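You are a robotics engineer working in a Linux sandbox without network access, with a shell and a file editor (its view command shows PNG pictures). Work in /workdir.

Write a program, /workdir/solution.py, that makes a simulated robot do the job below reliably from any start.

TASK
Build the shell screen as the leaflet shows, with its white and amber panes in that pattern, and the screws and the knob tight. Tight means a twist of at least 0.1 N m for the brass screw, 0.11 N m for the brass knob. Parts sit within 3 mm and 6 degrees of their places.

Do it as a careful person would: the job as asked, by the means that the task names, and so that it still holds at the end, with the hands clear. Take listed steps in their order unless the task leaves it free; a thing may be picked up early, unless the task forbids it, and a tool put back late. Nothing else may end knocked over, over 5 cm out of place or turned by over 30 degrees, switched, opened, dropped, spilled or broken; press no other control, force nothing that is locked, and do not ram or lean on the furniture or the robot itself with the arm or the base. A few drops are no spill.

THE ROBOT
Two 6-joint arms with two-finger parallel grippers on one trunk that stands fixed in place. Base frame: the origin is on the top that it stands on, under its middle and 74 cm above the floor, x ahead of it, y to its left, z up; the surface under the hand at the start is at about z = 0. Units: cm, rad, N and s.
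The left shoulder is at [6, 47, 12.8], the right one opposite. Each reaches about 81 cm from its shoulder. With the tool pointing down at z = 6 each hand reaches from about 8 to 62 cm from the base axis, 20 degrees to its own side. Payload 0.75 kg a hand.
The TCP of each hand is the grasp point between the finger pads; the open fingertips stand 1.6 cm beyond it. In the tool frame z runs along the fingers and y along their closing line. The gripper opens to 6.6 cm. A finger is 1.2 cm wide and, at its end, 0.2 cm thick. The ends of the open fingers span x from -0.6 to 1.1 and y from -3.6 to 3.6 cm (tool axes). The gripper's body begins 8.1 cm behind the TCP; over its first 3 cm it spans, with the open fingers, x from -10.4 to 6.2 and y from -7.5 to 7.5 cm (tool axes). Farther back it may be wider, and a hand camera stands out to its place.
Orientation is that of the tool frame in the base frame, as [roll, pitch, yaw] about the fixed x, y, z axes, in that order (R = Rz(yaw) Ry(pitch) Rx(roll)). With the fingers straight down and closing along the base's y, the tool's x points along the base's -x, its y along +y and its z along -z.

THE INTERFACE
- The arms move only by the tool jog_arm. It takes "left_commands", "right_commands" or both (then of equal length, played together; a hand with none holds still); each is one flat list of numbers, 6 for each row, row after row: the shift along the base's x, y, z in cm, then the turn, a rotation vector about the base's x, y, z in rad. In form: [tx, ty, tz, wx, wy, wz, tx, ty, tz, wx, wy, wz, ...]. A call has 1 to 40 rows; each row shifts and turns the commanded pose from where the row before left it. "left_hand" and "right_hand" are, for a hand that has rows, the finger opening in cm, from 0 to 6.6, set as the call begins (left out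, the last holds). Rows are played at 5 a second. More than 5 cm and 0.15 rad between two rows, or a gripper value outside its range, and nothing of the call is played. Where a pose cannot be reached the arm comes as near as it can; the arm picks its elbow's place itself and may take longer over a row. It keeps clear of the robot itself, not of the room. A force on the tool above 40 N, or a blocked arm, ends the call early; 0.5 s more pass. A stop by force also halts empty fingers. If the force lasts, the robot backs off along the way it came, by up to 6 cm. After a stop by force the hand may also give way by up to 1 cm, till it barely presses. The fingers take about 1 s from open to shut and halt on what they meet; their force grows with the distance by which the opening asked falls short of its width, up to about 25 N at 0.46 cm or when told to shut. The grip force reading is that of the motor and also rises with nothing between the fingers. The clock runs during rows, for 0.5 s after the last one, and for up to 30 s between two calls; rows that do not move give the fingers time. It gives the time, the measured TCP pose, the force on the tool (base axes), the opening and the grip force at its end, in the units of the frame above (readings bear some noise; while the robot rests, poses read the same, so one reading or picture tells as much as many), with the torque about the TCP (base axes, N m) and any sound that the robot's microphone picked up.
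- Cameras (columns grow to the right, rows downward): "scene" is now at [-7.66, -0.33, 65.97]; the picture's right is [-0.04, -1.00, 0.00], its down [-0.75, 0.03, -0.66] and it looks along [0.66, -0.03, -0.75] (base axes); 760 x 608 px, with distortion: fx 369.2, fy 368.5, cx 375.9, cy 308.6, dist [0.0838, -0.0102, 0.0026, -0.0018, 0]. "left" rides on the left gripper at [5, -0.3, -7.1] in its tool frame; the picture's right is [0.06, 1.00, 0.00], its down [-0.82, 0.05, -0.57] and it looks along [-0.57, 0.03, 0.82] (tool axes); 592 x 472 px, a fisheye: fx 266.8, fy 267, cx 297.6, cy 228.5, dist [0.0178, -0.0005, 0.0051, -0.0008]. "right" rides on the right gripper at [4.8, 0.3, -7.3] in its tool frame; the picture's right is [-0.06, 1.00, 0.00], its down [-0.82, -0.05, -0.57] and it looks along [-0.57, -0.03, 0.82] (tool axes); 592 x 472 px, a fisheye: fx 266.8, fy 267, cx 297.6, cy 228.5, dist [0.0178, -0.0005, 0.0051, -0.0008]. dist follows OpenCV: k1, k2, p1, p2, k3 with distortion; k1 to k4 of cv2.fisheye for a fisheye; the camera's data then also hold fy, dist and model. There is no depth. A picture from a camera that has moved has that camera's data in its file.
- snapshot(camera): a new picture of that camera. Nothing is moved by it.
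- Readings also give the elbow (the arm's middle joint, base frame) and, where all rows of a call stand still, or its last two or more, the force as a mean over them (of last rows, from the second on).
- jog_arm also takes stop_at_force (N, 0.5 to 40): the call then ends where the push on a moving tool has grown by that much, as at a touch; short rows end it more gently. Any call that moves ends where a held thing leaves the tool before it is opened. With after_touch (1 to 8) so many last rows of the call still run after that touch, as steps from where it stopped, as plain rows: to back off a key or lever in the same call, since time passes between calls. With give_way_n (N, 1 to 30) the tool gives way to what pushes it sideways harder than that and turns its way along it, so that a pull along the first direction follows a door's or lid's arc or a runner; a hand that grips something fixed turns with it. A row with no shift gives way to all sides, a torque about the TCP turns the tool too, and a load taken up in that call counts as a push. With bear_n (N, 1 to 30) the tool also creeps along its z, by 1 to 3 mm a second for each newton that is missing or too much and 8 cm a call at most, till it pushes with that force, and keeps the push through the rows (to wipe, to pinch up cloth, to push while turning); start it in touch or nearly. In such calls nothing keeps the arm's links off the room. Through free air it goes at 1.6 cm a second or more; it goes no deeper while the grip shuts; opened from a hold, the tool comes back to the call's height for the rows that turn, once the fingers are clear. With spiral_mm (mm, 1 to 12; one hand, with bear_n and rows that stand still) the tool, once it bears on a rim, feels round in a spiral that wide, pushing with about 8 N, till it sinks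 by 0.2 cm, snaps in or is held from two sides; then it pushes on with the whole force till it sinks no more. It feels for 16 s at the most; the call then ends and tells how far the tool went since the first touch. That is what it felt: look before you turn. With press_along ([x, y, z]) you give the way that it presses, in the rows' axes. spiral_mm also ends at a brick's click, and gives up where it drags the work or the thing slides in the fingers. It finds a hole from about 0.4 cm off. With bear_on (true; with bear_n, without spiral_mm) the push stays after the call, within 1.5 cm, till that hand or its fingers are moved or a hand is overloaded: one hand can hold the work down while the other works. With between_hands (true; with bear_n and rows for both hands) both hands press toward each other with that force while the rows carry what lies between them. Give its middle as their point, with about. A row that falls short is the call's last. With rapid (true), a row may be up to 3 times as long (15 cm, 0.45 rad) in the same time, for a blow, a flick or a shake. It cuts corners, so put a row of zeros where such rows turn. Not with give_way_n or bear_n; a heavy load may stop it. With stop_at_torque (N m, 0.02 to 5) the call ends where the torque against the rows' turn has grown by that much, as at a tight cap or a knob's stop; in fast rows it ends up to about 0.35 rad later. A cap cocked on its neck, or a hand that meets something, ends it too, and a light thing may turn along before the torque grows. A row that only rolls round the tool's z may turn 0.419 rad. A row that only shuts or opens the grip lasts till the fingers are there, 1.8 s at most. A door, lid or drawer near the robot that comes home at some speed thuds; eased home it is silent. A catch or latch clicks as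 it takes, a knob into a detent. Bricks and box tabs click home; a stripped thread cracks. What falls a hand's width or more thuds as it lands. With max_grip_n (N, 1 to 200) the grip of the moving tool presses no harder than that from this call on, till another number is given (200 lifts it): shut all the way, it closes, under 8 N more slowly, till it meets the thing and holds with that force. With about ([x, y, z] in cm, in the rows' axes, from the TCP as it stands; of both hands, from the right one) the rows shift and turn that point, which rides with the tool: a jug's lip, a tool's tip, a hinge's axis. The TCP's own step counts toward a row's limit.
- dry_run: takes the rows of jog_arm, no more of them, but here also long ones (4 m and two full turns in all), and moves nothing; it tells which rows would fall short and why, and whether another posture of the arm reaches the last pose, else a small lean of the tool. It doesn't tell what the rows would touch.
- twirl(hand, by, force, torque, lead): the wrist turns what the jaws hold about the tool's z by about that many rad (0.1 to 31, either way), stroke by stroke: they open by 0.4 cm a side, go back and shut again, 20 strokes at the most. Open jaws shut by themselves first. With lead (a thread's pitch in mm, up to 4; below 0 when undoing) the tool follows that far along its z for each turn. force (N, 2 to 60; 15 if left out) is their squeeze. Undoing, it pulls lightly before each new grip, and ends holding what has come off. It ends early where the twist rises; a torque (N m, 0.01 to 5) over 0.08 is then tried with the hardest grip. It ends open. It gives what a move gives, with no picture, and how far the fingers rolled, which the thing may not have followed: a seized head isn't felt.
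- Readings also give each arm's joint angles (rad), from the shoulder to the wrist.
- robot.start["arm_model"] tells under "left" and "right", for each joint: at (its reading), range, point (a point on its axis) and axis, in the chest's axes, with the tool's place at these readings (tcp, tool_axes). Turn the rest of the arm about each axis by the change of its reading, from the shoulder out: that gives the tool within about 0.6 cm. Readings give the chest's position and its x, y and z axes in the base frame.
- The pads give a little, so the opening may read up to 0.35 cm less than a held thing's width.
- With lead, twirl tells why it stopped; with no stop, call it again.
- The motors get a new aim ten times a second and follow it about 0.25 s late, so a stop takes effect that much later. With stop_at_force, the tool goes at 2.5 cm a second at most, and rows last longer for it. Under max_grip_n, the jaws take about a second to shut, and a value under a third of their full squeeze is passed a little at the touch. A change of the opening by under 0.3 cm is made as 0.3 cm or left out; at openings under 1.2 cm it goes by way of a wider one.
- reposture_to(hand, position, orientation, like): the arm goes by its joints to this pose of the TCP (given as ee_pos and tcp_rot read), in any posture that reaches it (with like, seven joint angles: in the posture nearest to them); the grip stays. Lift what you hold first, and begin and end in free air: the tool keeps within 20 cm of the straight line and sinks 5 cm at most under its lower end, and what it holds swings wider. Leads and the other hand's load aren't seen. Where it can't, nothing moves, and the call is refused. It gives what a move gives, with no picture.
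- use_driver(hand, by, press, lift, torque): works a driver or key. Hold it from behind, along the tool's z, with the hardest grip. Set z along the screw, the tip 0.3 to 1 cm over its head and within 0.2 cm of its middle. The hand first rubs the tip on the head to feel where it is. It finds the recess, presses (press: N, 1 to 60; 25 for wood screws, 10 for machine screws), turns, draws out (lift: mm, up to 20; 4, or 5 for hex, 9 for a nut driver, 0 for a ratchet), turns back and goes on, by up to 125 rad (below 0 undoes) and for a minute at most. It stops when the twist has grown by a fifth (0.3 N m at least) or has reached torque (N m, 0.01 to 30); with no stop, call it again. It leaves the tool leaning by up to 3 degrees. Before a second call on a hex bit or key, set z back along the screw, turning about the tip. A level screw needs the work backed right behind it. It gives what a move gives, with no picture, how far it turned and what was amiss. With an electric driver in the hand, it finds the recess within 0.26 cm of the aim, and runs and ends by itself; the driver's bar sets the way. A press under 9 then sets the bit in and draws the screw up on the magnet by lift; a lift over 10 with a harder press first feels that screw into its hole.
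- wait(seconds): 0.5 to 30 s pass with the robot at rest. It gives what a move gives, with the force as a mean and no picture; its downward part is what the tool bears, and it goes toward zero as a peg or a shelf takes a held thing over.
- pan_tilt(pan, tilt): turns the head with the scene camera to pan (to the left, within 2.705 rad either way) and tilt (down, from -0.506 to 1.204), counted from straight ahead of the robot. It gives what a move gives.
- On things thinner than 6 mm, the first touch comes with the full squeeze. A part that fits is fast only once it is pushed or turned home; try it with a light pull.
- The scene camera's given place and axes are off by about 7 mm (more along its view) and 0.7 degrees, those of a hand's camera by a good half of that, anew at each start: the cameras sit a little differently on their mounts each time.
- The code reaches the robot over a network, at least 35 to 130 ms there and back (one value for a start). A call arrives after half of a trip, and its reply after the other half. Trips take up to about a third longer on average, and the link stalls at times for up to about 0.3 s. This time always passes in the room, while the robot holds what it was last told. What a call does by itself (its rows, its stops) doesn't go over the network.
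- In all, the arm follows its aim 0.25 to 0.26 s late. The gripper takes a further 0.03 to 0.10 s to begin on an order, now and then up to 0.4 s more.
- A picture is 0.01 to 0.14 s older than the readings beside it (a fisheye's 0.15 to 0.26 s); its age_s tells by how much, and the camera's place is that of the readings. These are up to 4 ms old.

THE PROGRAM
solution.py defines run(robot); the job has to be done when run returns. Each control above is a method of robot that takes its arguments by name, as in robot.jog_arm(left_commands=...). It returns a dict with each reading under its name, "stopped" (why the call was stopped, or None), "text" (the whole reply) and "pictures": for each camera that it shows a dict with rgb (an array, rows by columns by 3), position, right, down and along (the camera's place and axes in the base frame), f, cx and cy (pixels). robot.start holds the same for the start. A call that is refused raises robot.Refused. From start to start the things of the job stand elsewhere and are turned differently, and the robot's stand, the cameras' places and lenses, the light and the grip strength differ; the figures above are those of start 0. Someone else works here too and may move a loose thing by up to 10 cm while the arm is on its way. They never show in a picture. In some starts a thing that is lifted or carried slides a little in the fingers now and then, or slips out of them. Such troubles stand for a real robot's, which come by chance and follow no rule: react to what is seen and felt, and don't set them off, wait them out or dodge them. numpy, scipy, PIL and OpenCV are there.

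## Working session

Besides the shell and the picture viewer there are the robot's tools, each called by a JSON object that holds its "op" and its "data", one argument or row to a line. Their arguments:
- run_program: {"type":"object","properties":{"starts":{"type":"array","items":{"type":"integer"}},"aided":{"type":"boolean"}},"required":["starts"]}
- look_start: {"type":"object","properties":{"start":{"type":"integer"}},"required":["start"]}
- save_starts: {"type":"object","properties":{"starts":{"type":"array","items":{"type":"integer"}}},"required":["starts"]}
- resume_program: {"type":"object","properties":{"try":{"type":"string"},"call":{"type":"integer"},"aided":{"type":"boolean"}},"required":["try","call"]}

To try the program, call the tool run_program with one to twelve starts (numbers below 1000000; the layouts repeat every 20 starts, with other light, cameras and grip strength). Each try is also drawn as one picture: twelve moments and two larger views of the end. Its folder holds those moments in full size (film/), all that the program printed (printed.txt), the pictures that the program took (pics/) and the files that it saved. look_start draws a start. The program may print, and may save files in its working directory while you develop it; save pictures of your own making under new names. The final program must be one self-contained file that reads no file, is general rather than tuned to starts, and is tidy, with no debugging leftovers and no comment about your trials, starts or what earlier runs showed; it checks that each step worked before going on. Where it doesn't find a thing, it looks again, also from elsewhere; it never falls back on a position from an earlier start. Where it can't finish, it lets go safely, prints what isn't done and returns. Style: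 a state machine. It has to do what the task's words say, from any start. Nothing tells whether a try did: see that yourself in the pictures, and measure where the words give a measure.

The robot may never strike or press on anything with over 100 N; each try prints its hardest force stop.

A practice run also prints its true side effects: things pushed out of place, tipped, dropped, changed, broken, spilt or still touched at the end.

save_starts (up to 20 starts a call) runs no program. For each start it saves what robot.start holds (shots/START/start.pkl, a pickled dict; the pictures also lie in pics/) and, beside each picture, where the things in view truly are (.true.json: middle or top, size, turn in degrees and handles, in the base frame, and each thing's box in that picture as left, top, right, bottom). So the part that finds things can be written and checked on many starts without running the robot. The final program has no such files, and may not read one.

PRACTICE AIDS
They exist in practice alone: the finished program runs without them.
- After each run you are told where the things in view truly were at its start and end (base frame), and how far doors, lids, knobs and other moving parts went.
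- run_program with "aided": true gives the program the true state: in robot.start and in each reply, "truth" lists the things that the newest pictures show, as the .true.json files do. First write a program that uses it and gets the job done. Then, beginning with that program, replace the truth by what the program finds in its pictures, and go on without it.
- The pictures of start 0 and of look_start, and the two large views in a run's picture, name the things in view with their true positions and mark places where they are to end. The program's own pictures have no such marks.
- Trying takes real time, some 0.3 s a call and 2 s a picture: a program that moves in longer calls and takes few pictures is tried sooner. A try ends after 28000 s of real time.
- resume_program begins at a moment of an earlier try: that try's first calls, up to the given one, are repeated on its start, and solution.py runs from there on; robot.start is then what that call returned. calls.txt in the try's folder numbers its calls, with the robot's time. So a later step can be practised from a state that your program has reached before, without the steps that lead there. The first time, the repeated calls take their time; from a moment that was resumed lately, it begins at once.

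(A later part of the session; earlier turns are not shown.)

```bash
cd /workdir; cat src/a_base.py
```

```text
"""Builds the shell screen: posts, lower panes, cross bars, upper panes, rail, screws, knob.

The head camera finds each thing roughly. The hand cameras then fit its edges to a model, both
where it lies and in the fingers. Sightings of the frame keep the arms calibrated. A state machine
(class Job) takes the parts through the leaflet's order and checks each step.

Units are cm and rad. A pose is a 4 x 4 matrix, in the base frame unless said otherwise.
"""
import itertools
from collections import namedtuple
from enum import Enum

import cv2
import numpy as np
from scipy.linalg import block_diag
from scipy.spatial import ConvexHull
from scipy.spatial.transform import Rotation


class Trouble(Exception):
    """A step did not work out."""


# ---------------------------------------------------------------------------------------------
# Rigid motions
# ---------------------------------------------------------------------------------------------

def twist(six):
    """The pose for a shift and a rotation vector."""
    matrix = np.eye(4)
    matrix[:3, 3] = six[:3]
    matrix[:3, :3] = Rotation.from_rotvec(six[3:]).as_matrix()
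    return matrix


def untwist(matrix):
    return np.r_[matrix[:3, 3], Rotation.from_matrix(matrix[:3, :3]).as_rotvec()]


def pose(x=0.0, y=0.0, z=0.0, yaw=0.0):
    return twist([x, y, z, 0, 0, yaw])


def inverse(matrix):
    return np.linalg.inv(matrix)


def carry(matrix, points):
    return np.asarray(points) @ matrix[:3, :3].T + matrix[:3, 3]


def adjoint(matrix):
    """Maps a small twist in a pose's own axes to the same motion in its parent's axes."""
    turn = matrix[:3, :3]
    return np.block([[turn, np.cross(matrix[:3, 3], turn.T).T], [np.zeros((3, 3)), turn]])


def gap(goal, start):
    """The shift and the turn, in base axes, that lead from one pose to another."""
    turn = Rotation.from_matrix(goal[:3, :3] @ start[:3, :3].T)
    return np.r_[goal[:3, 3] - start[:3, 3], turn.as_rotvec()]


def nudged(matrix, six):
    """A pose after a shift and a turn in base axes."""
    return pose(*matrix[:3, 3]) @ twist(six) @ pose(*-matrix[:3, 3]) @ matrix


def heading(matrix):
    return np.arctan2(matrix[1, 0], matrix[0, 0])


def wrap(angle):
    return (angle + np.pi) % (2 * np.pi) - np.pi


def direction(angle):
    return np.array([np.cos(angle), np.sin(angle)])


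def spread(*sigmas):
    return np.diag(np.square(sigmas))


def raised(matrix, height):
    return pose(z=height) @ matrix


HALF_TURN = pose(yaw=np.pi)
DOWNWARD = twist([0, 0, 0, 0, np.pi, 0])


def hand(x=0.0, y=0.0, z=0.0, yaw=0.0, tilt=0.0):
    """A tool pose with the fingers down. The camera looks towards yaw; tilt swings them that way."""
    return pose(x, y, z, yaw) @ twist([0, 0, 0, 0, -tilt, 0]) @ DOWNWARD


# ---------------------------------------------------------------------------------------------
# Models of the things, as convex pieces. The origin is under the middle, x runs lengthwise.
# ---------------------------------------------------------------------------------------------

NOTHING, WOOD, HOLE, BRASS, WHITE, AMBER, PINE, BLACK, STEEL, HANDLE, TABLE, SHADE = range(12)

TRAY_FLOOR = 0.4
BASE_TOP = 2.91
POST_TOP = 16.8
POST_LENGTH = 15.7
TENON = 1.81
BAY = 6.74
END_POST = 10.4
SCREW_HOLE = 10.58
BAR_HEIGHT = 1.55
RAIL_HEIGHT = 1.68
STUD_TOP = 2.85
SHANK = 1.56
SCREW_HEAD = 0.47


def box(x0, x1, y0, y1, z0, z1, material=WOOD):
    return np.array(list(itertools.product((x0, x1), (y0, y1), (z0, z1))), float), material


def slab(half_x, half_y, z0, z1, material=WOOD):
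    return box(-half_x, half_x, -half_y, half_y, z0, z1, material)


def rod(x, profile, material):
    """An upright round piece; the profile lists radius and height."""
    angles = np.arange(20) * np.pi / 10
    return np.array([(x + r * np.cos(a), r * np.sin(a), z) for r, z in profile for a in angles]), material


def cheeks(x0, x1, z0, z1):
    """The two walls of a groove with its flared mouth."""
    outline = ((0.8, z0), (0.16, z0), (0.16, z1 - 1.0), (0.54, z1), (0.8, z1))
    return [(np.array([(x, side * y, z) for x in (x0, x1) for y, z in outline]), WOOD) for side in (1, -1)]


def moved(pieces, matrix):
    return [(carry(matrix, corners), material) for corners, material in pieces]


def both_ends(pieces):
    return pieces + moved(pieces, HALF_TURN)


def pane(material):
    outline = ((2.8, 0.0), (3.0, 0.2), (3.0, 5.8), (2.8, 6.0))
    return [(np.array([(s * x, y, z) for s in (1, -1) for y in (-0.125, 0.125) for x, z in outline]), material)]


FRAME = [slab(12.14, 4.4, 0.79, BASE_TOP), slab(12.5, 5.0, 0.22, 0.79)] + both_ends(
    [box(9.82, 11.41, -0.8, 0.8, BASE_TOP, POST_TOP), *cheeks(9.36, 9.82, BASE_TOP, POST_TOP),
     box(2.89, 3.85, -0.82, 0.82, BASE_TOP - 0.01, BASE_TOP + 0.002, HOLE),
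     rod(SCREW_HOLE, [(0.315, POST_TOP - 0.01), (0.315, POST_TOP + 0.002)], HOLE)])
POST = [slab(0.3, 0.8, TENON, POST_LENGTH), slab(0.44, 0.76, 0.1, TENON)] + both_ends(
    cheeks(0.3, 0.74, TENON, POST_LENGTH))
BAR = [slab(2.5, 0.575, 0, BAR_HEIGHT)] + both_ends([box(2.5, 2.98, -0.125, 0.125, 0, BAR_HEIGHT)])
RAIL = [slab(12.05, 1.256, 0, RAIL_HEIGHT), rod(0, [(0.28, RAIL_HEIGHT), (0.28, STUD_TOP)], BRASS)] + both_ends(
    [rod(SCREW_HOLE, [(0.34, RAIL_HEIGHT - 0.01), (0.34, RAIL_HEIGHT + 0.002)], HOLE)])
SCREW = [rod(0, [(0.3, 0), (0.3, SHANK)], BRASS), rod(0, [(0.54, SHANK), (0.54, 1.93), (0.4, 2.03)], BRASS)]
KNOB = [rod(0, [(1.31, 0), (1.31, 1.5), (1.22, 1.75), (1.08, 1.92), (0.1, 2.8)], BRASS)]
SHAFT = [rod(0, [(0.14, 0), (0.265, 0.3), (0.265, 1.4)], BLACK), rod(0, [(0.28, 1.4), (0.28, 4.25)], STEEL)]
DRIVER = SHAFT + [rod(0, [(1.28, 4.25), (1.41, 4.5), (1.32, 5.4)], BRASS),
                  rod(0, [(1.32, 5.4), (1.69, 6.43), (1.74, 8.67)], BLACK),
                  rod(0, [(1.74, 8.67), (1.41, 9.15), (0.7, 9.5)], BRASS)]

# One finger in the tool frame, y counted from its pad: its outline as the hand camera sees it,
# and hulls of all that it hides.
FINGER_OUTLINE = np.array([(1.66, 1.84, -2.47), (1.19, 0.79, -0.07), (0.89, 0.02, 1.53),
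                           (-0.11, -0.01, 1.45), (-2.1, 0.55, -3.95)])
FINGER_HULLS = [np.r_[FINGER_OUTLINE, [(-2.35, 0.65, -5.0), (1.9, 2.4, -4.5)]],
                np.array([(1.85 + 0.85 * np.cos(a), y, -5.05 + 0.85 * np.sin(a))
                          for a in np.arange(12) * np.pi / 6 for y in (0.75, 3.1)]
                         + list(itertools.product((-1.9, 2.2), (0.77, 3.1), (-5.7, -7.5))))]
FINGERTIP = 1.55


class Shape:
    """Convex pieces with points strewn along their edges. Cover hides edges but offers none."""

    SPACING = 0.08

    def __init__(self, pieces, cover=()):
        self.pieces = pieces
        self.solids = []
        for corners, material in [*pieces, *cover]:
            planes = ConvexHull(corners).equations
            self.solids.append((planes[np.unique(planes.round(5), axis=0, return_index=True)[1]], material))
        strewn = [edge for corners, _ in pieces for edge in self._edges(corners)]
        self.points, self.tangents, self.faces = map(np.concatenate, zip(*strewn))

    def _edges(self, corners):
        hull = ConvexHull(corners)
        normals = hull.equations[:, :3]
        for i, neighbours in enumerate(hull.neighbors):
            for j in neighbours[neighbours > i]:
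                a, b = corners[np.intersect1d(hull.simplices[i], hull.simplices[j])]
                length = np.linalg.norm(b - a)
                if normals[i] @ normals[j] < 0.9999 and length > 0.05:
                    count = max(1, round(length / self.SPACING))
                    yield (a + np.outer((np.arange(count) + 0.5) / count, b - a),
                           np.tile((b - a) / length, (count, 1)), np.tile(normals[[i, j]], (count, 1, 1)))


def cast(origin, rays, bodies):
    """What each ray meets first among bodies (shape, pose): distance, material and normal."""
    count = len(rays)
    distance, materials, normals = np.full(count, 1e3), np.full(count, NOTHING), np.zeros((count, 3))
    for shape, place in bodies:
        start, ways = carry(inverse(place), origin), rays @ place[:3, :3]
        for planes, material in shape.solids:
            slope = ways @ planes[:, :3].T
            slope[np.abs(slope) < 1e-9] = 1e-9
            crossing = -(planes[:, :3] @ start + planes[:, 3]) / slope
            entries = np.where(slope < 0, crossing, -np.inf)
            entry = entries.max(1)
            hit = (entry > 0) & (entry < np.where(slope > 0, crossing, np.inf).min(1)) & (entry < distance - 1e-6)
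            distance[hit], materials[hit] = entry[hit], material
            normals[hit] = planes[entries[hit].argmax(1), :3] @ place[:3, :3].T
    return distance, materials, normals
```

```bash
cd /workdir; cat src/b_vision.py
```

```text
# ---------------------------------------------------------------------------------------------
# Vision
# ---------------------------------------------------------------------------------------------

TABLE_COLOUR = np.array([150, 183, 153], np.float32)

Outline = namedtuple("Outline", "points tangents normals materials upness free")
Fit = namedtuple("Fit", "pose covariance score")
Footprint = namedtuple("Footprint", "length width height material")


def above(value, threshold, softness):
    return 0.5 + 0.5 * np.tanh((value - threshold) / (2 * softness))


def likeness(rgb, material):
    """How much colours look like a material, from 0 to 1."""
    r, g, b = np.moveaxis(rgb, -1, 0)
    red, yellow = (r - g) / (r + g + 16), (g - b) / (g + b + 16)
    if material == WOOD:
        return above(red, 0.19, 0.035)
    if material == PINE:
        return above(red, 0.015, 0.012) * above(0.19, red, 0.02) * above(yellow, 0.12, 0.03) * above(g, 55, 10)
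    if material == BRASS:
        return above(yellow, 0.27, 0.04) * above(0.26, red, 0.03)
    if material == AMBER:
        return above(yellow, 0.33, 0.04) * above(0.32, red, 0.03)
    if material == WHITE:
        return above(0.16, yellow, 0.025) * above(red, -0.04, 0.015) * above(g, 85, 12)
    if material == BLACK:
        return above(75, rgb.max(-1), 10) * above(0.25, np.abs(red), 0.04)
    if material == TABLE:
        return above(-0.05, red, 0.01)
    if material == HANDLE:
        return np.maximum(likeness(rgb, BRASS), likeness(rgb, BLACK))
    return np.ones_like(r)


def sample(image, pixels):
    """An image's values at fractional pixels."""
    flat = pixels.reshape(-1, 2).astype(np.float32)
    rows = np.r_[flat, np.zeros((-len(flat) % 1024, 2), np.float32)].reshape(-1, 1024, 2)
    values = cv2.remap(image, rows, None, cv2.INTER_LINEAR, borderMode=cv2.BORDER_REPLICATE)
    return values.reshape((-1,) + image.shape[2:])[:len(flat)].reshape(pixels.shape[:-1] + image.shape[2:])


def camera_pose(picture):
    matrix = pose(*picture["position"])
    matrix[:3, :3] = Rotation.from_matrix(np.c_[picture["right"], picture["down"], picture["along"]]).as_matrix()
    return matrix


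class View:
    """A picture, balanced on the table's colour, with its lens and its camera's pose."""

    IMAGE_CIRCLE = 292

    def __init__(self, picture, camera):
        self.camera = camera
        self.fisheye = picture["model"] == "fisheye"
        self.focal = np.array([picture["f"], picture["fy"]])
        self.centre = np.array([picture["cx"], picture["cy"]])
        self.distortion = np.array(picture["dist"], float)
        self.rgb = picture["rgb"].astype(np.float32)
        r, g, b = np.moveaxis(self.rgb, -1, 0)
        table = (g > 1.06 * r) & (g < 1.7 * r) & (g > b) & (g > 70)
        if table.mean() > 0.005:
            self.rgb *= TABLE_COLOUR / np.median(self.rgb[table], 0)
        self.hidden = np.pad(np.zeros(np.subtract(r.shape, 12), np.uint8), 6, constant_values=1)
        if self.fisheye:
            rows, columns = np.indices(r.shape)
            self.hidden[np.hypot(columns - self.centre[0], rows - self.centre[1]) > self.IMAGE_CIRCLE] = 1

    def _bend(self, x, y):
        """The lens's distortion of ideal image coordinates."""
        k, r2 = self.distortion, x * x + y * y
        if self.fisheye:
            scale = 1 + r2 * (k[0] + r2 * (k[1] + r2 * (k[2] + r2 * k[3])))
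            return np.stack([x * scale, y * scale], -1)
        scale = 1 + r2 * (k[0] + r2 * (k[1] + r2 * k[4]))
        return np.stack([x * scale + 2 * k[2] * x * y + k[3] * (r2 + 2 * x * x),
                         y * scale + 2 * k[3] * x * y + k[2] * (r2 + 2 * y * y)], -1)

    def project(self, points):
        x, y, z = np.moveaxis(carry(inverse(self.camera), points), -1, 0)
        radius = np.hypot(x, y) + 1e-9
        scale = (np.minimum(np.arctan2(radius, z), 1.6) / radius if self.fisheye
                 else 1 / np.maximum(z, radius / 2))
        return self.centre + self.focal * self._bend(x * scale, y * scale)

    def rays(self, pixels):
        wanted = (pixels - self.centre) / self.focal
        ideal = wanted.copy()
        for _ in range(10):
            ideal += wanted - self._bend(ideal[..., 0], ideal[..., 1])
        radius = np.linalg.norm(ideal, axis=-1, keepdims=True) + 1e-9
        angle = radius if self.fisheye else np.arctan(radius)
        return np.concatenate([ideal / radius * np.sin(angle), np.cos(angle)], -1) @ self.camera[:3, :3].T

    def hide(self, corners, margin=3):
        """Leaves out what lies behind a convex body."""
        shares = np.linspace(0, 1, 6)[:, None, None, None]
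        pixels = self.project((corners[:, None] * shares + corners * (1 - shares)).reshape(-1, 3))
        hull = cv2.convexHull(pixels.round().astype(np.int32))
        cv2.fillConvexPoly(self.hidden, hull, 1)
        cv2.polylines(self.hidden, [hull], True, 1, 2 * margin + 1)

    def shows(self, pixels):
        return sample(self.hidden, pixels) == 0

    def across(self, place, points, tangents):
        """Where edge points appear, and the normals of their edges there."""
        pixels = self.project(carry(place, points))
        along = self.project(carry(place, points + 0.01 * tangents)) - pixels
        return pixels, along[:, ::-1] * [-1, 1] / (np.linalg.norm(along, axis=1, keepdims=True) + 1e-12)

    def sensitivity(self, place, points, normals):
        """How far edge points move across their edges for each part of a twist of the pose."""
        points_here = carry(place, points)
        pixels = self.project(points_here)
        shift = np.stack([((self.project(points_here + 1e-3 * axis) - pixels) * normals).sum(1) / 1e-3
                          for axis in place[:3, :3].T], -1)
        return np.c_[shift, np.cross(points, shift)]


def outline(view, shape, place, others=(), spacing=2.5):
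    """The edge points of a shape that a view shows, with what lies on their two sides."""
    eye = view.camera[:3, 3]
    facing = np.einsum("nij,nj->ni", shape.faces, carry(inverse(place), eye) - shape.points) > 0
    smooth = (shape.faces[:, 0] * shape.faces[:, 1]).sum(1) > 0.8
    pixels, normals = view.across(place, shape.points, shape.tangents)
    index = np.flatnonzero(facing.any(1) & ~(smooth & facing.all(1)))
    steps = np.minimum(np.linalg.norm(np.diff(pixels[index], axis=0, prepend=0), axis=1), spacing)
    index = index[(np.diff(np.cumsum(steps) // spacing, prepend=-1) > 0)]
    index = index[view.shows(pixels[index])]
    probes = pixels[index] + np.array([-0.05, 0.05, -2, 2])[:, None, None] * normals[index]
    depth, materials, faces = (np.reshape(a, (4, len(index)) + a.shape[1:])
                               for a in cast(eye, view.rays(probes.reshape(-1, 2)), [(shape, place), *others]))

    def alike(a, b):
        return (materials[a] == materials[b]) & ((materials[a] == NOTHING) | ((faces[a] * faces[b]).sum(1) > 0.8))

    beyond = depth[:2] - np.linalg.norm(carry(place, shape.points[index]) - eye, axis=1)
    keep = (np.abs(beyond.min(0)) < 0.08) & (~alike(0, 1) | (beyond.max(0) > 1.0))
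    return Outline(shape.points[index][keep], shape.tangents[index][keep], normals[index][keep],
                   materials[:2].T[keep], faces[:2, :, 2].T[keep], (alike(0, 2) & alike(1, 3))[keep])


def silhouettes(view, edges, materials):
    """For each material: its likeness map, the edge points that bound it, and their outward normals."""
    for material in materials:
        inside = edges.materials == material
        bounds = inside.sum(1) == 1
        if bounds.any():
            outward = edges.normals[bounds] * np.where(inside[bounds, :1], 1, -1)
            yield likeness(view.rgb, material), edges.points[bounds], outward


def align_colours(view, groups, guess, covariance):
    """The pose, among random ones about a guess, whose silhouettes suit the colours best."""
    random = np.random.default_rng(0)
    count = sum(len(points) for _, points, _ in groups)
    slopes = np.concatenate([view.sensitivity(guess, points, outward) for _, points, outward in groups])
    prior = np.linalg.inv(covariance)
    tries = np.r_[np.zeros((1, 6)), random.multivariate_normal(np.zeros(6), covariance, 2000)]
    for blur in (5, 3, 2, 1.3):
        turns = Rotation.from_rotvec(tries[:, 3:]).as_matrix().transpose(0, 2, 1)
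        scores = -0.004 * np.einsum("ki,ij,kj->k", tries, prior, tries)
        for image, points, outward in groups:
            soft = cv2.GaussianBlur(image, (0, 0), 0.6 * blur)
            pixels = view.project(carry(guess, points @ turns + tries[:, None, :3]))
            inside, outside = sample(soft, pixels - blur * outward), sample(soft, pixels + blur * outward)
            scores += (inside * (1 - outside)).sum(1) / count
        best = tries[np.argsort(-scores)[:24]]
        scatter = np.linalg.inv(4 * prior + slopes.T @ slopes / count / (0.45 * blur) ** 2)
        tries = np.r_[best, np.repeat(best, 30, 0) + random.multivariate_normal(np.zeros(6), scatter, 720)]
    return guess @ twist(best[0])


def measure_edges(view, edges, place, reach):
    """The picture's edge nearest to each model edge: its pixel, its normal and its quality."""
    pixels, normals = view.across(place, edges.points, edges.tangents)
    offsets = np.arange(-reach - 2, reach + 2.01, 0.5)
    line = pixels[:, None] + offsets[:, None] * normals[:, None]
    colours = np.mean([sample(view.rgb, line + k * normals[:, None, ::-1] * [1, -1]) for k in (-1, 0, 1)], 0)
    sides, offsets = (colours[:, :-8], colours[:, 8:]), offsets[4:-4]
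    contrast = np.linalg.norm(colours[:, 6:-2] - colours[:, 2:-6], axis=2)
    quality = contrast / (contrast + 20)
    for side in (0, 1):
        for material in set(edges.materials[:, side]) - {NOTHING, HOLE}:
            here = edges.materials[:, side] == material
            quality[here] *= 0.15 + 0.85 * likeness(sides[side][here], material)
            here &= edges.materials[:, 1 - side] == NOTHING
            quality[here] *= 1 - 0.7 * likeness(sides[1 - side][here], material)
    light = np.where(edges.materials == HOLE, -2, edges.upness)
    shaded = (edges.materials[:, 0] == edges.materials[:, 1]) | (edges.materials == HOLE).any(1)
    brighter = (shaded * (light[:, 1] - light[:, 0]))[:, None]
    quality *= (np.abs(brighter) < 0.5) | ((sides[1] - sides[0]).sum(2) * brighter > 0)
    peaks = quality[:, 1:-1] * (contrast[:, 1:-1] >= contrast[:, :-2]) * (contrast[:, 1:-1] > contrast[:, 2:])
    best = (peaks * np.exp(-(offsets[1:-1] / reach) ** 2)).argmax(1)
    rows = np.arange(len(best))
    left, middle, right = (contrast[rows, best + k] for k in range(3))
    found = offsets[best + 1] + 0.25 * np.clip((left - right) / np.minimum(left - 2 * middle + right, -1e-6), -1, 1)
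    return pixels + found[:, None] * normals, normals, peaks[rows, best]


def align_edges(view, edges, place, guess, covariance):
    """Refines a pose until its edges lie on the picture's. The score is the share that does."""
    prior = np.linalg.inv(covariance)
    for reach in (4, 3, 2):
        targets, normals, quality = measure_edges(view, edges, place, reach)
        for _ in range(4):
            slopes = view.sensitivity(place, edges.points, normals)
            misses = ((targets - view.project(carry(place, edges.points))) * normals).sum(1)
            weights = quality * np.where(edges.free, 1, 0.3) / (1 + (misses / (0.3 * reach)) ** 2)
            information = prior + slopes.T @ (slopes * weights[:, None])
            pull = slopes.T @ (weights * misses) - prior @ untwist(inverse(guess) @ place)
            place = place @ twist(np.linalg.solve(information, pull))
    telling = np.where(edges.materials[:, 0] != edges.materials[:, 1], 1, 0.2)
    score = np.average((np.abs(misses) < 1) * np.minimum(quality / 0.3, 1), weights=telling)
    return Fit(place, np.linalg.inv(information), score)


def fit(view, shape, guess, covariance, others=()):
    """Fits a shape to a view. The covariance is that of a twist in the guess's own axes."""
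    materials = {material for _, material in shape.pieces} - {HOLE}
    groups = list(silhouettes(view, outline(view, shape, guess, others, spacing=5), materials))
    if sum(len(points) for _, points, _ in groups) < 5:
        return Fit(guess, covariance, 0.0)
    starts = (align_colours(view, groups, guess, covariance), guess)
    outlines = [(outline(view, shape, start, others), start) for start in starts]
    fits = [align_edges(view, edges, start, guess, covariance) for edges, start in outlines if len(edges.points) >= 10]

    def merit(found):
        off = untwist(inverse(guess) @ found.pose)
        return found.score - 0.01 * off @ np.linalg.solve(covariance, off)

    return max(fits, key=merit, default=Fit(guess, covariance, 0.0))


def best_fit(view, shape, guesses, covariance, others=()):
    return max((fit(view, shape, guess, covariance, others) for guess in guesses), key=lambda each: each.score)


def search(view, footprint, floor, area, count):
    """Poses in an area (x0, x1, y0, y1) where a low block may stand, the likeliest first."""
    cell = 0.25
    length, width, height, material = footprint
    x, y = np.meshgrid(np.arange(area[0], area[1], cell), np.arange(area[2], area[3], cell))
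    pixels = view.project(np.stack([x, y, np.full_like(x, floor + 0.6 * height)], -1))
    plan = sample(likeness(view.rgb, material), pixels) * view.shows(pixels)
    margin = 0.3 + 0.45 * height
    radius = np.ceil((np.hypot(length, width) / 2 + margin + 1.5) / cell)
    kx, ky = np.meshgrid(*[np.arange(-radius, radius + 1) * cell] * 2)
    yaws, scores = np.radians(np.arange(-90, 90, 4)), []
    for yaw in yaws:
        outside = np.maximum(np.abs(kx * np.cos(yaw) + ky * np.sin(yaw)) - length / 2,
                             np.abs(ky * np.cos(yaw) - kx * np.sin(yaw)) - width / 2)
        body, ring = above(0, outside, 0.1), above(outside, margin, 0.1) * above(margin + 0.8, outside, 0.1)
        scores.append(cv2.filter2D(plan, -1, body / body.sum() - 1.5 * ring / ring.sum()))
    best, turns = np.max(scores, 0), yaws[np.argmax(scores, 0)]
    found = []
    while len(found) < count and best.max() > 0.15:
        peak = np.unravel_index(best.argmax(), best.shape)
        found.append(pose(x[peak], y[peak], floor, turns[peak]))
        best[np.hypot(x - x[peak], y - y[peak]) < max(length, width) / 2 + 0.5] = 0
    return found
```

```bash
cd /workdir; cat src/c_arm.py
```

```text
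# ---------------------------------------------------------------------------------------------
# Arms
# ---------------------------------------------------------------------------------------------

JOINTS = [0, 1, 3, 4, 5, 6]
WAIST, SHOULDER, ELBOW, FOREARM, WRIST, ROLL = range(6)
WIDE_OPEN = 6.6
FULL_GRIP = 200
ROLL_RANGE = 2.85


class Kinematics:
    """An arm's chain of joints, from the model that the robot gives."""

    STRAIGHT_ELBOW = 0.24
    LEAST_ELBOW = 0.36

    def __init__(self, model, chest):
        self.rest = np.array(model["at"])[JOINTS]
        self.limits = np.array(model["range"])[JOINTS] + [0.08, -0.08]
        self.limits[2, 0] = self.LEAST_ELBOW
        self.points = np.array(model["point"])[JOINTS] + chest
        axes = np.array(model["axis"])[JOINTS]
        self.axes = axes / np.linalg.norm(axes, axis=1, keepdims=True)
        self.tool = pose(*np.add(model["tcp"], chest))
        self.tool[:3, :3] = Rotation.from_matrix(np.transpose(model["tool_axes"])).as_matrix()

    def forward(self, joints):
        """The tool's pose, and the joints' twists in base axes as columns."""
        chain, twists = np.eye(4), []
        turns = Rotation.from_rotvec(self.axes * (joints - self.rest)[:, None]).as_matrix()
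        for point, axis, turn in zip(self.points, self.axes, turns):
            link = np.eye(4)
            link[:3, :3], link[:3, 3] = turn, point - turn @ point
            twists.append(np.r_[carry(chain, point), chain[:3, :3] @ axis])
            chain = chain @ link
        points, axes = np.hsplit(np.array(twists), 2)
        return chain @ self.tool, np.c_[np.cross(points, axes), axes].T

    def solve(self, goal, seed):
        """The joint angles near a seed that come closest to a pose."""
        joints, weights = np.array(seed, float), np.array([1, 1, 1, 20, 20, 20])
        for _ in range(40):
            tool, twists = self.forward(joints)
            miss = gap(goal, tool) * weights
            if np.abs(miss).max() < 1e-3:
                break
            jacobian = adjoint(pose(*-tool[:3, 3])) @ twists * weights[:, None]
            step = np.linalg.solve(jacobian.T @ jacobian + 0.05 * np.eye(6), jacobian.T @ miss)
            joints += step * min(1, 0.3 / np.abs(step).max())
        return joints

    def reaches(self, goal):
        joints = wrap(self.solve(goal, self.rest))
        within = np.all((joints > self.limits[:, 0]) & (joints < self.limits[:, 1]))
        return within and np.abs(gap(goal, self.forward(joints)[0])).max() < 0.02


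class Arm:
    """Moves one arm to true poses. It allows for the joints' offsets, sag and friction."""

    SLACK = np.array([0.6, 1.5, 1.5, 1, 1, 2]) * 1e-3
    LEARNING = 0.4

    def __init__(self, robot, side):
        start = robot.start
        self.robot, self.side = robot, side
        self.sign = 1 if side == "left" else -1
        self.shoulder = np.array([6, 47 * self.sign])
        self.chain = Kinematics(start["arm_model"][side], start["chest position"])
        self._read(start)
        self._guess_aim()
        self.offsets = np.zeros(6)
        self.mount = self.given_mount = inverse(self.tool) @ camera_pose(start["pictures"][side])

    def _read(self, reply):
        read = pose(*reply[f"{self.side}_ee_pos"])
        read[:3, :3] = Rotation.from_euler("xyz", reply[f"{self.side}_tcp_rot"]).as_matrix()
        self.joints = self.chain.solve(read, np.array(reply[f"{self.side}_joint angles"])[JOINTS])
        self.width = reply[f"{self.side}_gripper_width"]

    def _guess_aim(self):
        """Takes the arm to be commanded to stay where it is. The next move tells how true that was."""
        self.aim = self.chain.forward(self.joints - self._sag_and_friction(self.joints)[0])[0]
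        self.learning = 1

    @property
    def tool(self):
        """Where the tool truly is."""
        return self.chain.forward(self.joints + self.offsets)[0]

    def bearing(self, place):
        """The direction from the shoulder to a place."""
        return np.arctan2(*(place[:2, 3] - self.shoulder)[::-1])

    def leaning(self, goal, point=(0, 0, 0)):
        """A pose, leant outwards about a point of the tool as far as it takes to come within reach."""
        pivot = pose(*carry(goal, point), self.bearing(goal))
        leant = (pivot @ twist([0, 0, 0, 0, -lean, 0]) @ inverse(pivot) @ goal for lean in np.arange(0, 0.3, 0.015))
        return next(filter(self.chain.reaches, leant), goal)

    def _jog(self, aims, width=None, **options):
        """Plays aims, one a row. Tells why the robot stopped early, if it did."""
        rows = list(map(gap, aims, [self.aim, *aims]))
        if width is not None:
            options[f"{self.side}_hand"] = float(width)
        reply = self.robot.jog_arm(**{f"{self.side}_commands": np.ravel(rows).tolist()}, **options)
        self._read(reply)
        self.aim = aims[-1]
        short = "out of reach" in reply["text"]
        if reply["stopped"] or short:
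            self._guess_aim()
        if short:
            raise Trouble(f"the {self.side} arm fell short")
        return reply["stopped"]

    def _sag_and_friction(self, joints):
        """How far each joint hangs from its aim in a posture, and how far it trails when it moves."""
        lever = np.linalg.norm(self.chain.forward(joints)[0][:2, 3] - self.shoulder)
        return np.array([[0, 0.5 * lever, 12, 0, 0, 0], [2.2, 5 + 0.29 * lever, 5.2, 1.8, 3.7, 2.6]]) * 1e-3

    def _play(self, postures, width=None, touching=False):
        """Plays joint readings, one a row. At the end the lead is taken off, or the joints would creep on."""
        resting, joints, ways, aims = self.chain.solve(self.aim, self.joints), self.joints, np.zeros(6), []
        for posture in postures:
            moving = np.abs(posture - joints) > self.SLACK
            ways = np.where(moving, np.sign(posture - joints), ways)
            joints = np.where(moving, posture, joints)
            sag, friction = self._sag_and_friction(joints)
            resting = np.where(ways == 0, resting, joints - sag)
            aims.append(resting + ways * friction)
        aims += [aims[-1]] * (3 if width is None else max(3, 5 - len(aims))) + [resting]
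        aims = [self.aim] + [self.chain.forward(aim)[0] for aim in aims]
        rows = []
        for start, row in zip(aims, map(gap, aims[1:], aims)):
            parts = int(max(np.linalg.norm(row[:3]) / 4.8, np.linalg.norm(row[3:]) / 0.145)) + 1
            rows += [nudged(start, row * (part + 1) / parts) for part in range(parts)]
        for first in range(0, len(rows), 40):
            if why := self._jog(rows[first:first + 40], width):
                raise Trouble(f"the {self.side} arm was stopped: {why}")
        if not touching:
            self.aim = self.chain.forward(resting - self.learning * (joints - self.joints) * (ways != 0))[0]
            self.learning = self.LEARNING

    def follow(self, path, **options):
        """Plays true poses, one a row. The option touching says that something may hold the tool back."""
        postures = list(itertools.accumulate(path, lambda seed, goal: self.chain.solve(goal, seed),
                                             initial=self.joints + self.offsets))
        stretched = min(posture[ELBOW] for posture in postures) < self.chain.STRAIGHT_ELBOW
        if stretched or np.abs(gap(path[-1], self.chain.forward(postures[-1])[0])).max() > 0.05:
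            raise Trouble(f"the {self.side} arm cannot reach that far")
        self._play(postures[1:] - self.offsets, **options)

    def bend_elbow(self):
        """Gets the arm out of a full stretch, from which a straight way may not lead back. The tool rises a little."""
        if self.joints[ELBOW] < self.chain.LEAST_ELBOW:
            joints = self.joints + (0.6 - self.joints[ELBOW]) * np.array([0, -0.8, 1, 0, -0.3, 0])
            goal = self.chain.forward(joints)[0]
            self._read(self.robot.reposture_to(
                hand=self.side, position=goal[:3, 3].tolist(), like=np.insert(joints, 2, 0).tolist(),
                orientation=Rotation.from_matrix(goal[:3, :3]).as_euler("xyz").tolist()))
            self._guess_aim()

    def _slopes(self, point):
        """Where a point of the tool is, and how each joint moves it."""
        tool, twists = self.chain.forward(self.joints + self.offsets)
        here = carry(tool, point)
        return here, (adjoint(pose(*-here)) @ twists)[:3]

    def line_up(self, point, target, height, tolerance=0.06):
        """Brings a point of the tool so high over a target that the shoulder alone lets it down there.

        The elbow, which sticks and slips the most, stays still.
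        """
        for _ in range(8):
            here, slopes = self._slopes(point)
            change = np.zeros(6)
            change[[WAIST, SHOULDER, WRIST]] = np.linalg.solve(slopes[:, [WAIST, SHOULDER, WRIST]], target - here)
            change[SHOULDER] += height / slopes[2, SHOULDER]
            change *= np.linalg.norm(slopes * change, axis=0) > np.array([1, 4, 0, 0, 1, 0]) * tolerance
            if not change.any():
                break
            self._play([self.joints + change])

    def dip(self, depth):
        """Lets the tool down, or up, by the shoulder alone."""
        change = np.eye(6)[SHOULDER] * -depth / self._slopes((0, 0, 0))[1][2, SHOULDER]
        self._play([self.joints + share * change for share in np.linspace(0.25, 1, 4)], touching=depth > 0)

    def _glide(self, start, goal, step):
        """Poses on the straight way to a goal, with a soft start and end. The wrist never winds up."""
        first, last = (np.r_[end[:3, 3], untwist(pose(yaw=-self.bearing(end)) @ end @ DOWNWARD)[3:]]
                       for end in (start, goal))
        turn = max(np.linalg.norm((last - first)[3:]), np.linalg.norm(gap(goal, start)[3:]))
        count = int(np.ceil(1.25 * max(np.linalg.norm((last - first)[:3]) / step, turn / 0.13) + 0.01))
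        speeds = np.minimum(np.minimum(np.arange(1, count + 1), np.arange(count, 0, -1)), 1 + count / 5)
        for six in first + np.outer(np.cumsum(speeds) / speeds.sum(), last - first):
            yield pose(*six[:3], self.bearing(twist(six))) @ twist([0, 0, 0, *six[3:]]) @ DOWNWARD

    def move(self, *goals, step=3.0, **options):
        legs = zip((self.tool, *goals), goals)
        self.follow([target for start, goal in legs for target in self._glide(start, goal, step)], **options)

    def settle(self, goal, point=(0, 0, 0), sideways=0.08, upward=0.3):
        """Nudges the tool until a point of it is this near to its place in the goal."""
        for _ in range(5):
            miss = carry(goal, point) - carry(self.tool, point)
            turn = np.linalg.norm(gap(goal, self.tool)[3:])
            if np.hypot(*miss[:2]) < sideways and abs(miss[2]) < upward and turn < 0.02:
                return
            self.move(goal, step=0.6)
        if (carry(self.tool, point) - carry(goal, point))[2] > upward + 0.2:
            raise Trouble(f"something is under the {self.side} hand")

    def grip(self, width, force=FULL_GRIP):
        self._jog([self.aim] * 7, width, max_grip_n=force)

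    def roll(self, to, step, point=(0, 0, 0), **options):
        """Rolls the wrist to an angle, about a point of the tool. Tells whether a twist stopped it."""
        angles = np.linspace(0, to - self.joints[ROLL], min(40, int(abs(to - self.joints[ROLL]) / step) + 1) + 1)
        aims = [self.aim @ pose(*point, angle) @ inverse(pose(*point)) for angle in angles[1:]]
        why = self._jog((aims + aims[-1:] * 3)[:40], **options)
        if why and "torque" not in why and "left the tool" not in why:
            raise Trouble(f"the {self.side} arm was stopped: {why}")
        return bool(why) and "torque" in why

    def snapshot(self):
        picture = self.robot.snapshot(camera=self.side)["pictures"][self.side]
        self.joints = self.chain.solve(camera_pose(picture) @ inverse(self.given_mount), self.joints)
        return View(picture, self.tool @ self.mount)

    def hide_fingers(self, view):
        for hull in FINGER_HULLS:
            for side in (1, -1):
                view.hide(carry(self.tool, (hull + [0, self.width / 2, 0]) * [1, side, 1]))

    def look(self):
        """A view from the hand, without its own fingers."""
        view = self.snapshot()
        self.hide_fingers(view)
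        return view

    def fit_fingers(self, covariance):
        """Corrects the camera's place on the hand by the fingers' outline. Gives the doubt that is left."""
        view, tool = self.snapshot(), self.tool
        corners = [(FINGER_OUTLINE + [0, self.width / 2, 0]) * [1, side, 1] for side in (1, -1)]
        strewn = [(a + share * (b - a), side * (b - a) / np.linalg.norm(b - a))
                  for side, finger in zip((1, -1), corners)
                  for a, b, count in zip(finger, finger[1:], (14, 20, 10, 50))
                  for share in np.linspace(0.06, 0.94, count)]
        points, tangents = map(np.array, zip(*strewn))
        edges = Outline(points, tangents, view.across(tool, points, tangents)[1],
                        np.tile([BLACK, NOTHING], (len(points), 1)), np.zeros((len(points), 2)),
                        np.ones(len(points), bool))
        rough = align_colours(view, list(silhouettes(view, edges, [BLACK])), tool, covariance)
        found = align_edges(view, edges, rough, tool, covariance)
        if found.score < 0.6:
            raise Trouble(f"the {self.side} camera does not make out its fingers")
        self.mount = inverse(found.pose) @ view.camera
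        return found.covariance


class Calibration:
    """A Kalman filter over the arms' joint offsets, the three cameras' mounts and the frame's pose."""

    BLOCKS = {"left": 0, "right": 12, "scene": 24, "frame": 30}
    JOINT_ERRORS = np.array([0.025, 0.015, 0.02, 0.055, 0.04, 0.04])

    def __init__(self, robot, arms):
        self.robot, self.arms = robot, arms
        for arm in arms.values():
            arm.offsets, arm.mount = np.zeros(6), arm.given_mount
        self.head = camera_pose(robot.start["pictures"]["scene"])
        self.frame = np.eye(4)
        arm_doubt = spread(*self.JOINT_ERRORS, *np.zeros(6))
        self.doubt = block_diag(arm_doubt, arm_doubt, spread(0.5, 0.5, 0.8, 0.012, 0.012, 0.012), np.zeros((6, 6)))

    def _block(self, name, skip=0):
        return slice(self.BLOCKS[name] + skip, self.BLOCKS[name] + skip + 6)

    def _reset(self, block, covariance):
        self.doubt[block, :] = self.doubt[:, block] = 0
        self.doubt[block, block] = covariance

    def set_mount(self, arm, covariance):
        """Takes over the doubt that the fit of an arm's fingers has left."""
        to_camera = adjoint(inverse(arm.mount))
        self._reset(self._block(arm.side, 6), to_camera @ covariance @ to_camera.T)

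    def set_frame(self, place, shift, turn):
        """The frame stands flat on the table, within about this shift and turn of a place."""
        self.frame = pose(*place[:2, 3], 0, heading(place))
        self._reset(self._block("frame"), spread(shift, shift, 0.02, 0.001, 0.001, turn))

    def loosen_frame(self, shift, turn):
        """The frame may have been nudged by about this much."""
        self.doubt[self._block("frame"), self._block("frame")] += spread(shift, shift, 0, 0, 0, turn)

    def turn_frame_round(self):
        """Swaps the names of the frame's two like ends."""
        self.frame = self.frame @ HALF_TURN
        swap = block_diag(np.eye(self.BLOCKS["frame"]), adjoint(HALF_TURN))
        self.doubt = swap @ self.doubt @ swap.T

    def overview(self):
        return View(self.robot.snapshot(camera="scene")["pictures"]["scene"], self.head)

    def sight_frame(self, view, shape, arm=None, others=(), least_score=0.6):
        """Fits the frame in a view of the head or of an arm. A good fit corrects everything."""
        effects = np.zeros((6, len(self.doubt)))
        if arm is None:
            effects[:, self._block("scene")] = adjoint(view.camera)
        else:
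            joints = self._block(arm.side)
            self.doubt[joints, joints] += spread(*0.025 * self.JOINT_ERRORS)
            effects[:, joints] = arm.chain.forward(arm.joints + arm.offsets)[1]
            effects[:, self._block(arm.side, 6)] = adjoint(view.camera)
        effects = -adjoint(inverse(self.frame)) @ effects
        effects[:, self._block("frame")] = np.eye(6)
        prior = effects @ self.doubt @ effects.T + spread(0.01, 0.01, 0.01, 0.0005, 0.0005, 0.0005)
        found = fit(view, shape, self.frame, prior, others)
        if found.score < least_score:
            return False
        gain = self.doubt @ effects.T @ np.linalg.inv(prior)
        self.doubt -= gain @ (prior - found.covariance) @ gain.T
        seen = inverse(view.camera) @ found.pose
        for _ in range(3):
            self._correct(gain @ untwist(inverse(self.frame) @ view.camera @ seen))
            view.camera = self.head if arm is None else arm.tool @ arm.mount
        return True

    def _correct(self, change):
        """Applies a change. The filter is linear, so a large one leaves some doubt behind."""
        for arm in self.arms.values():
            arm.offsets = arm.offsets + change[self._block(arm.side)]
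            arm.mount = arm.mount @ twist(change[self._block(arm.side, 6)])
        self.head = self.head @ twist(change[self._block("scene")])
        self.frame = self.frame @ twist(change[self._block("frame")])
        self.doubt += spread(*0.08 * change)
```

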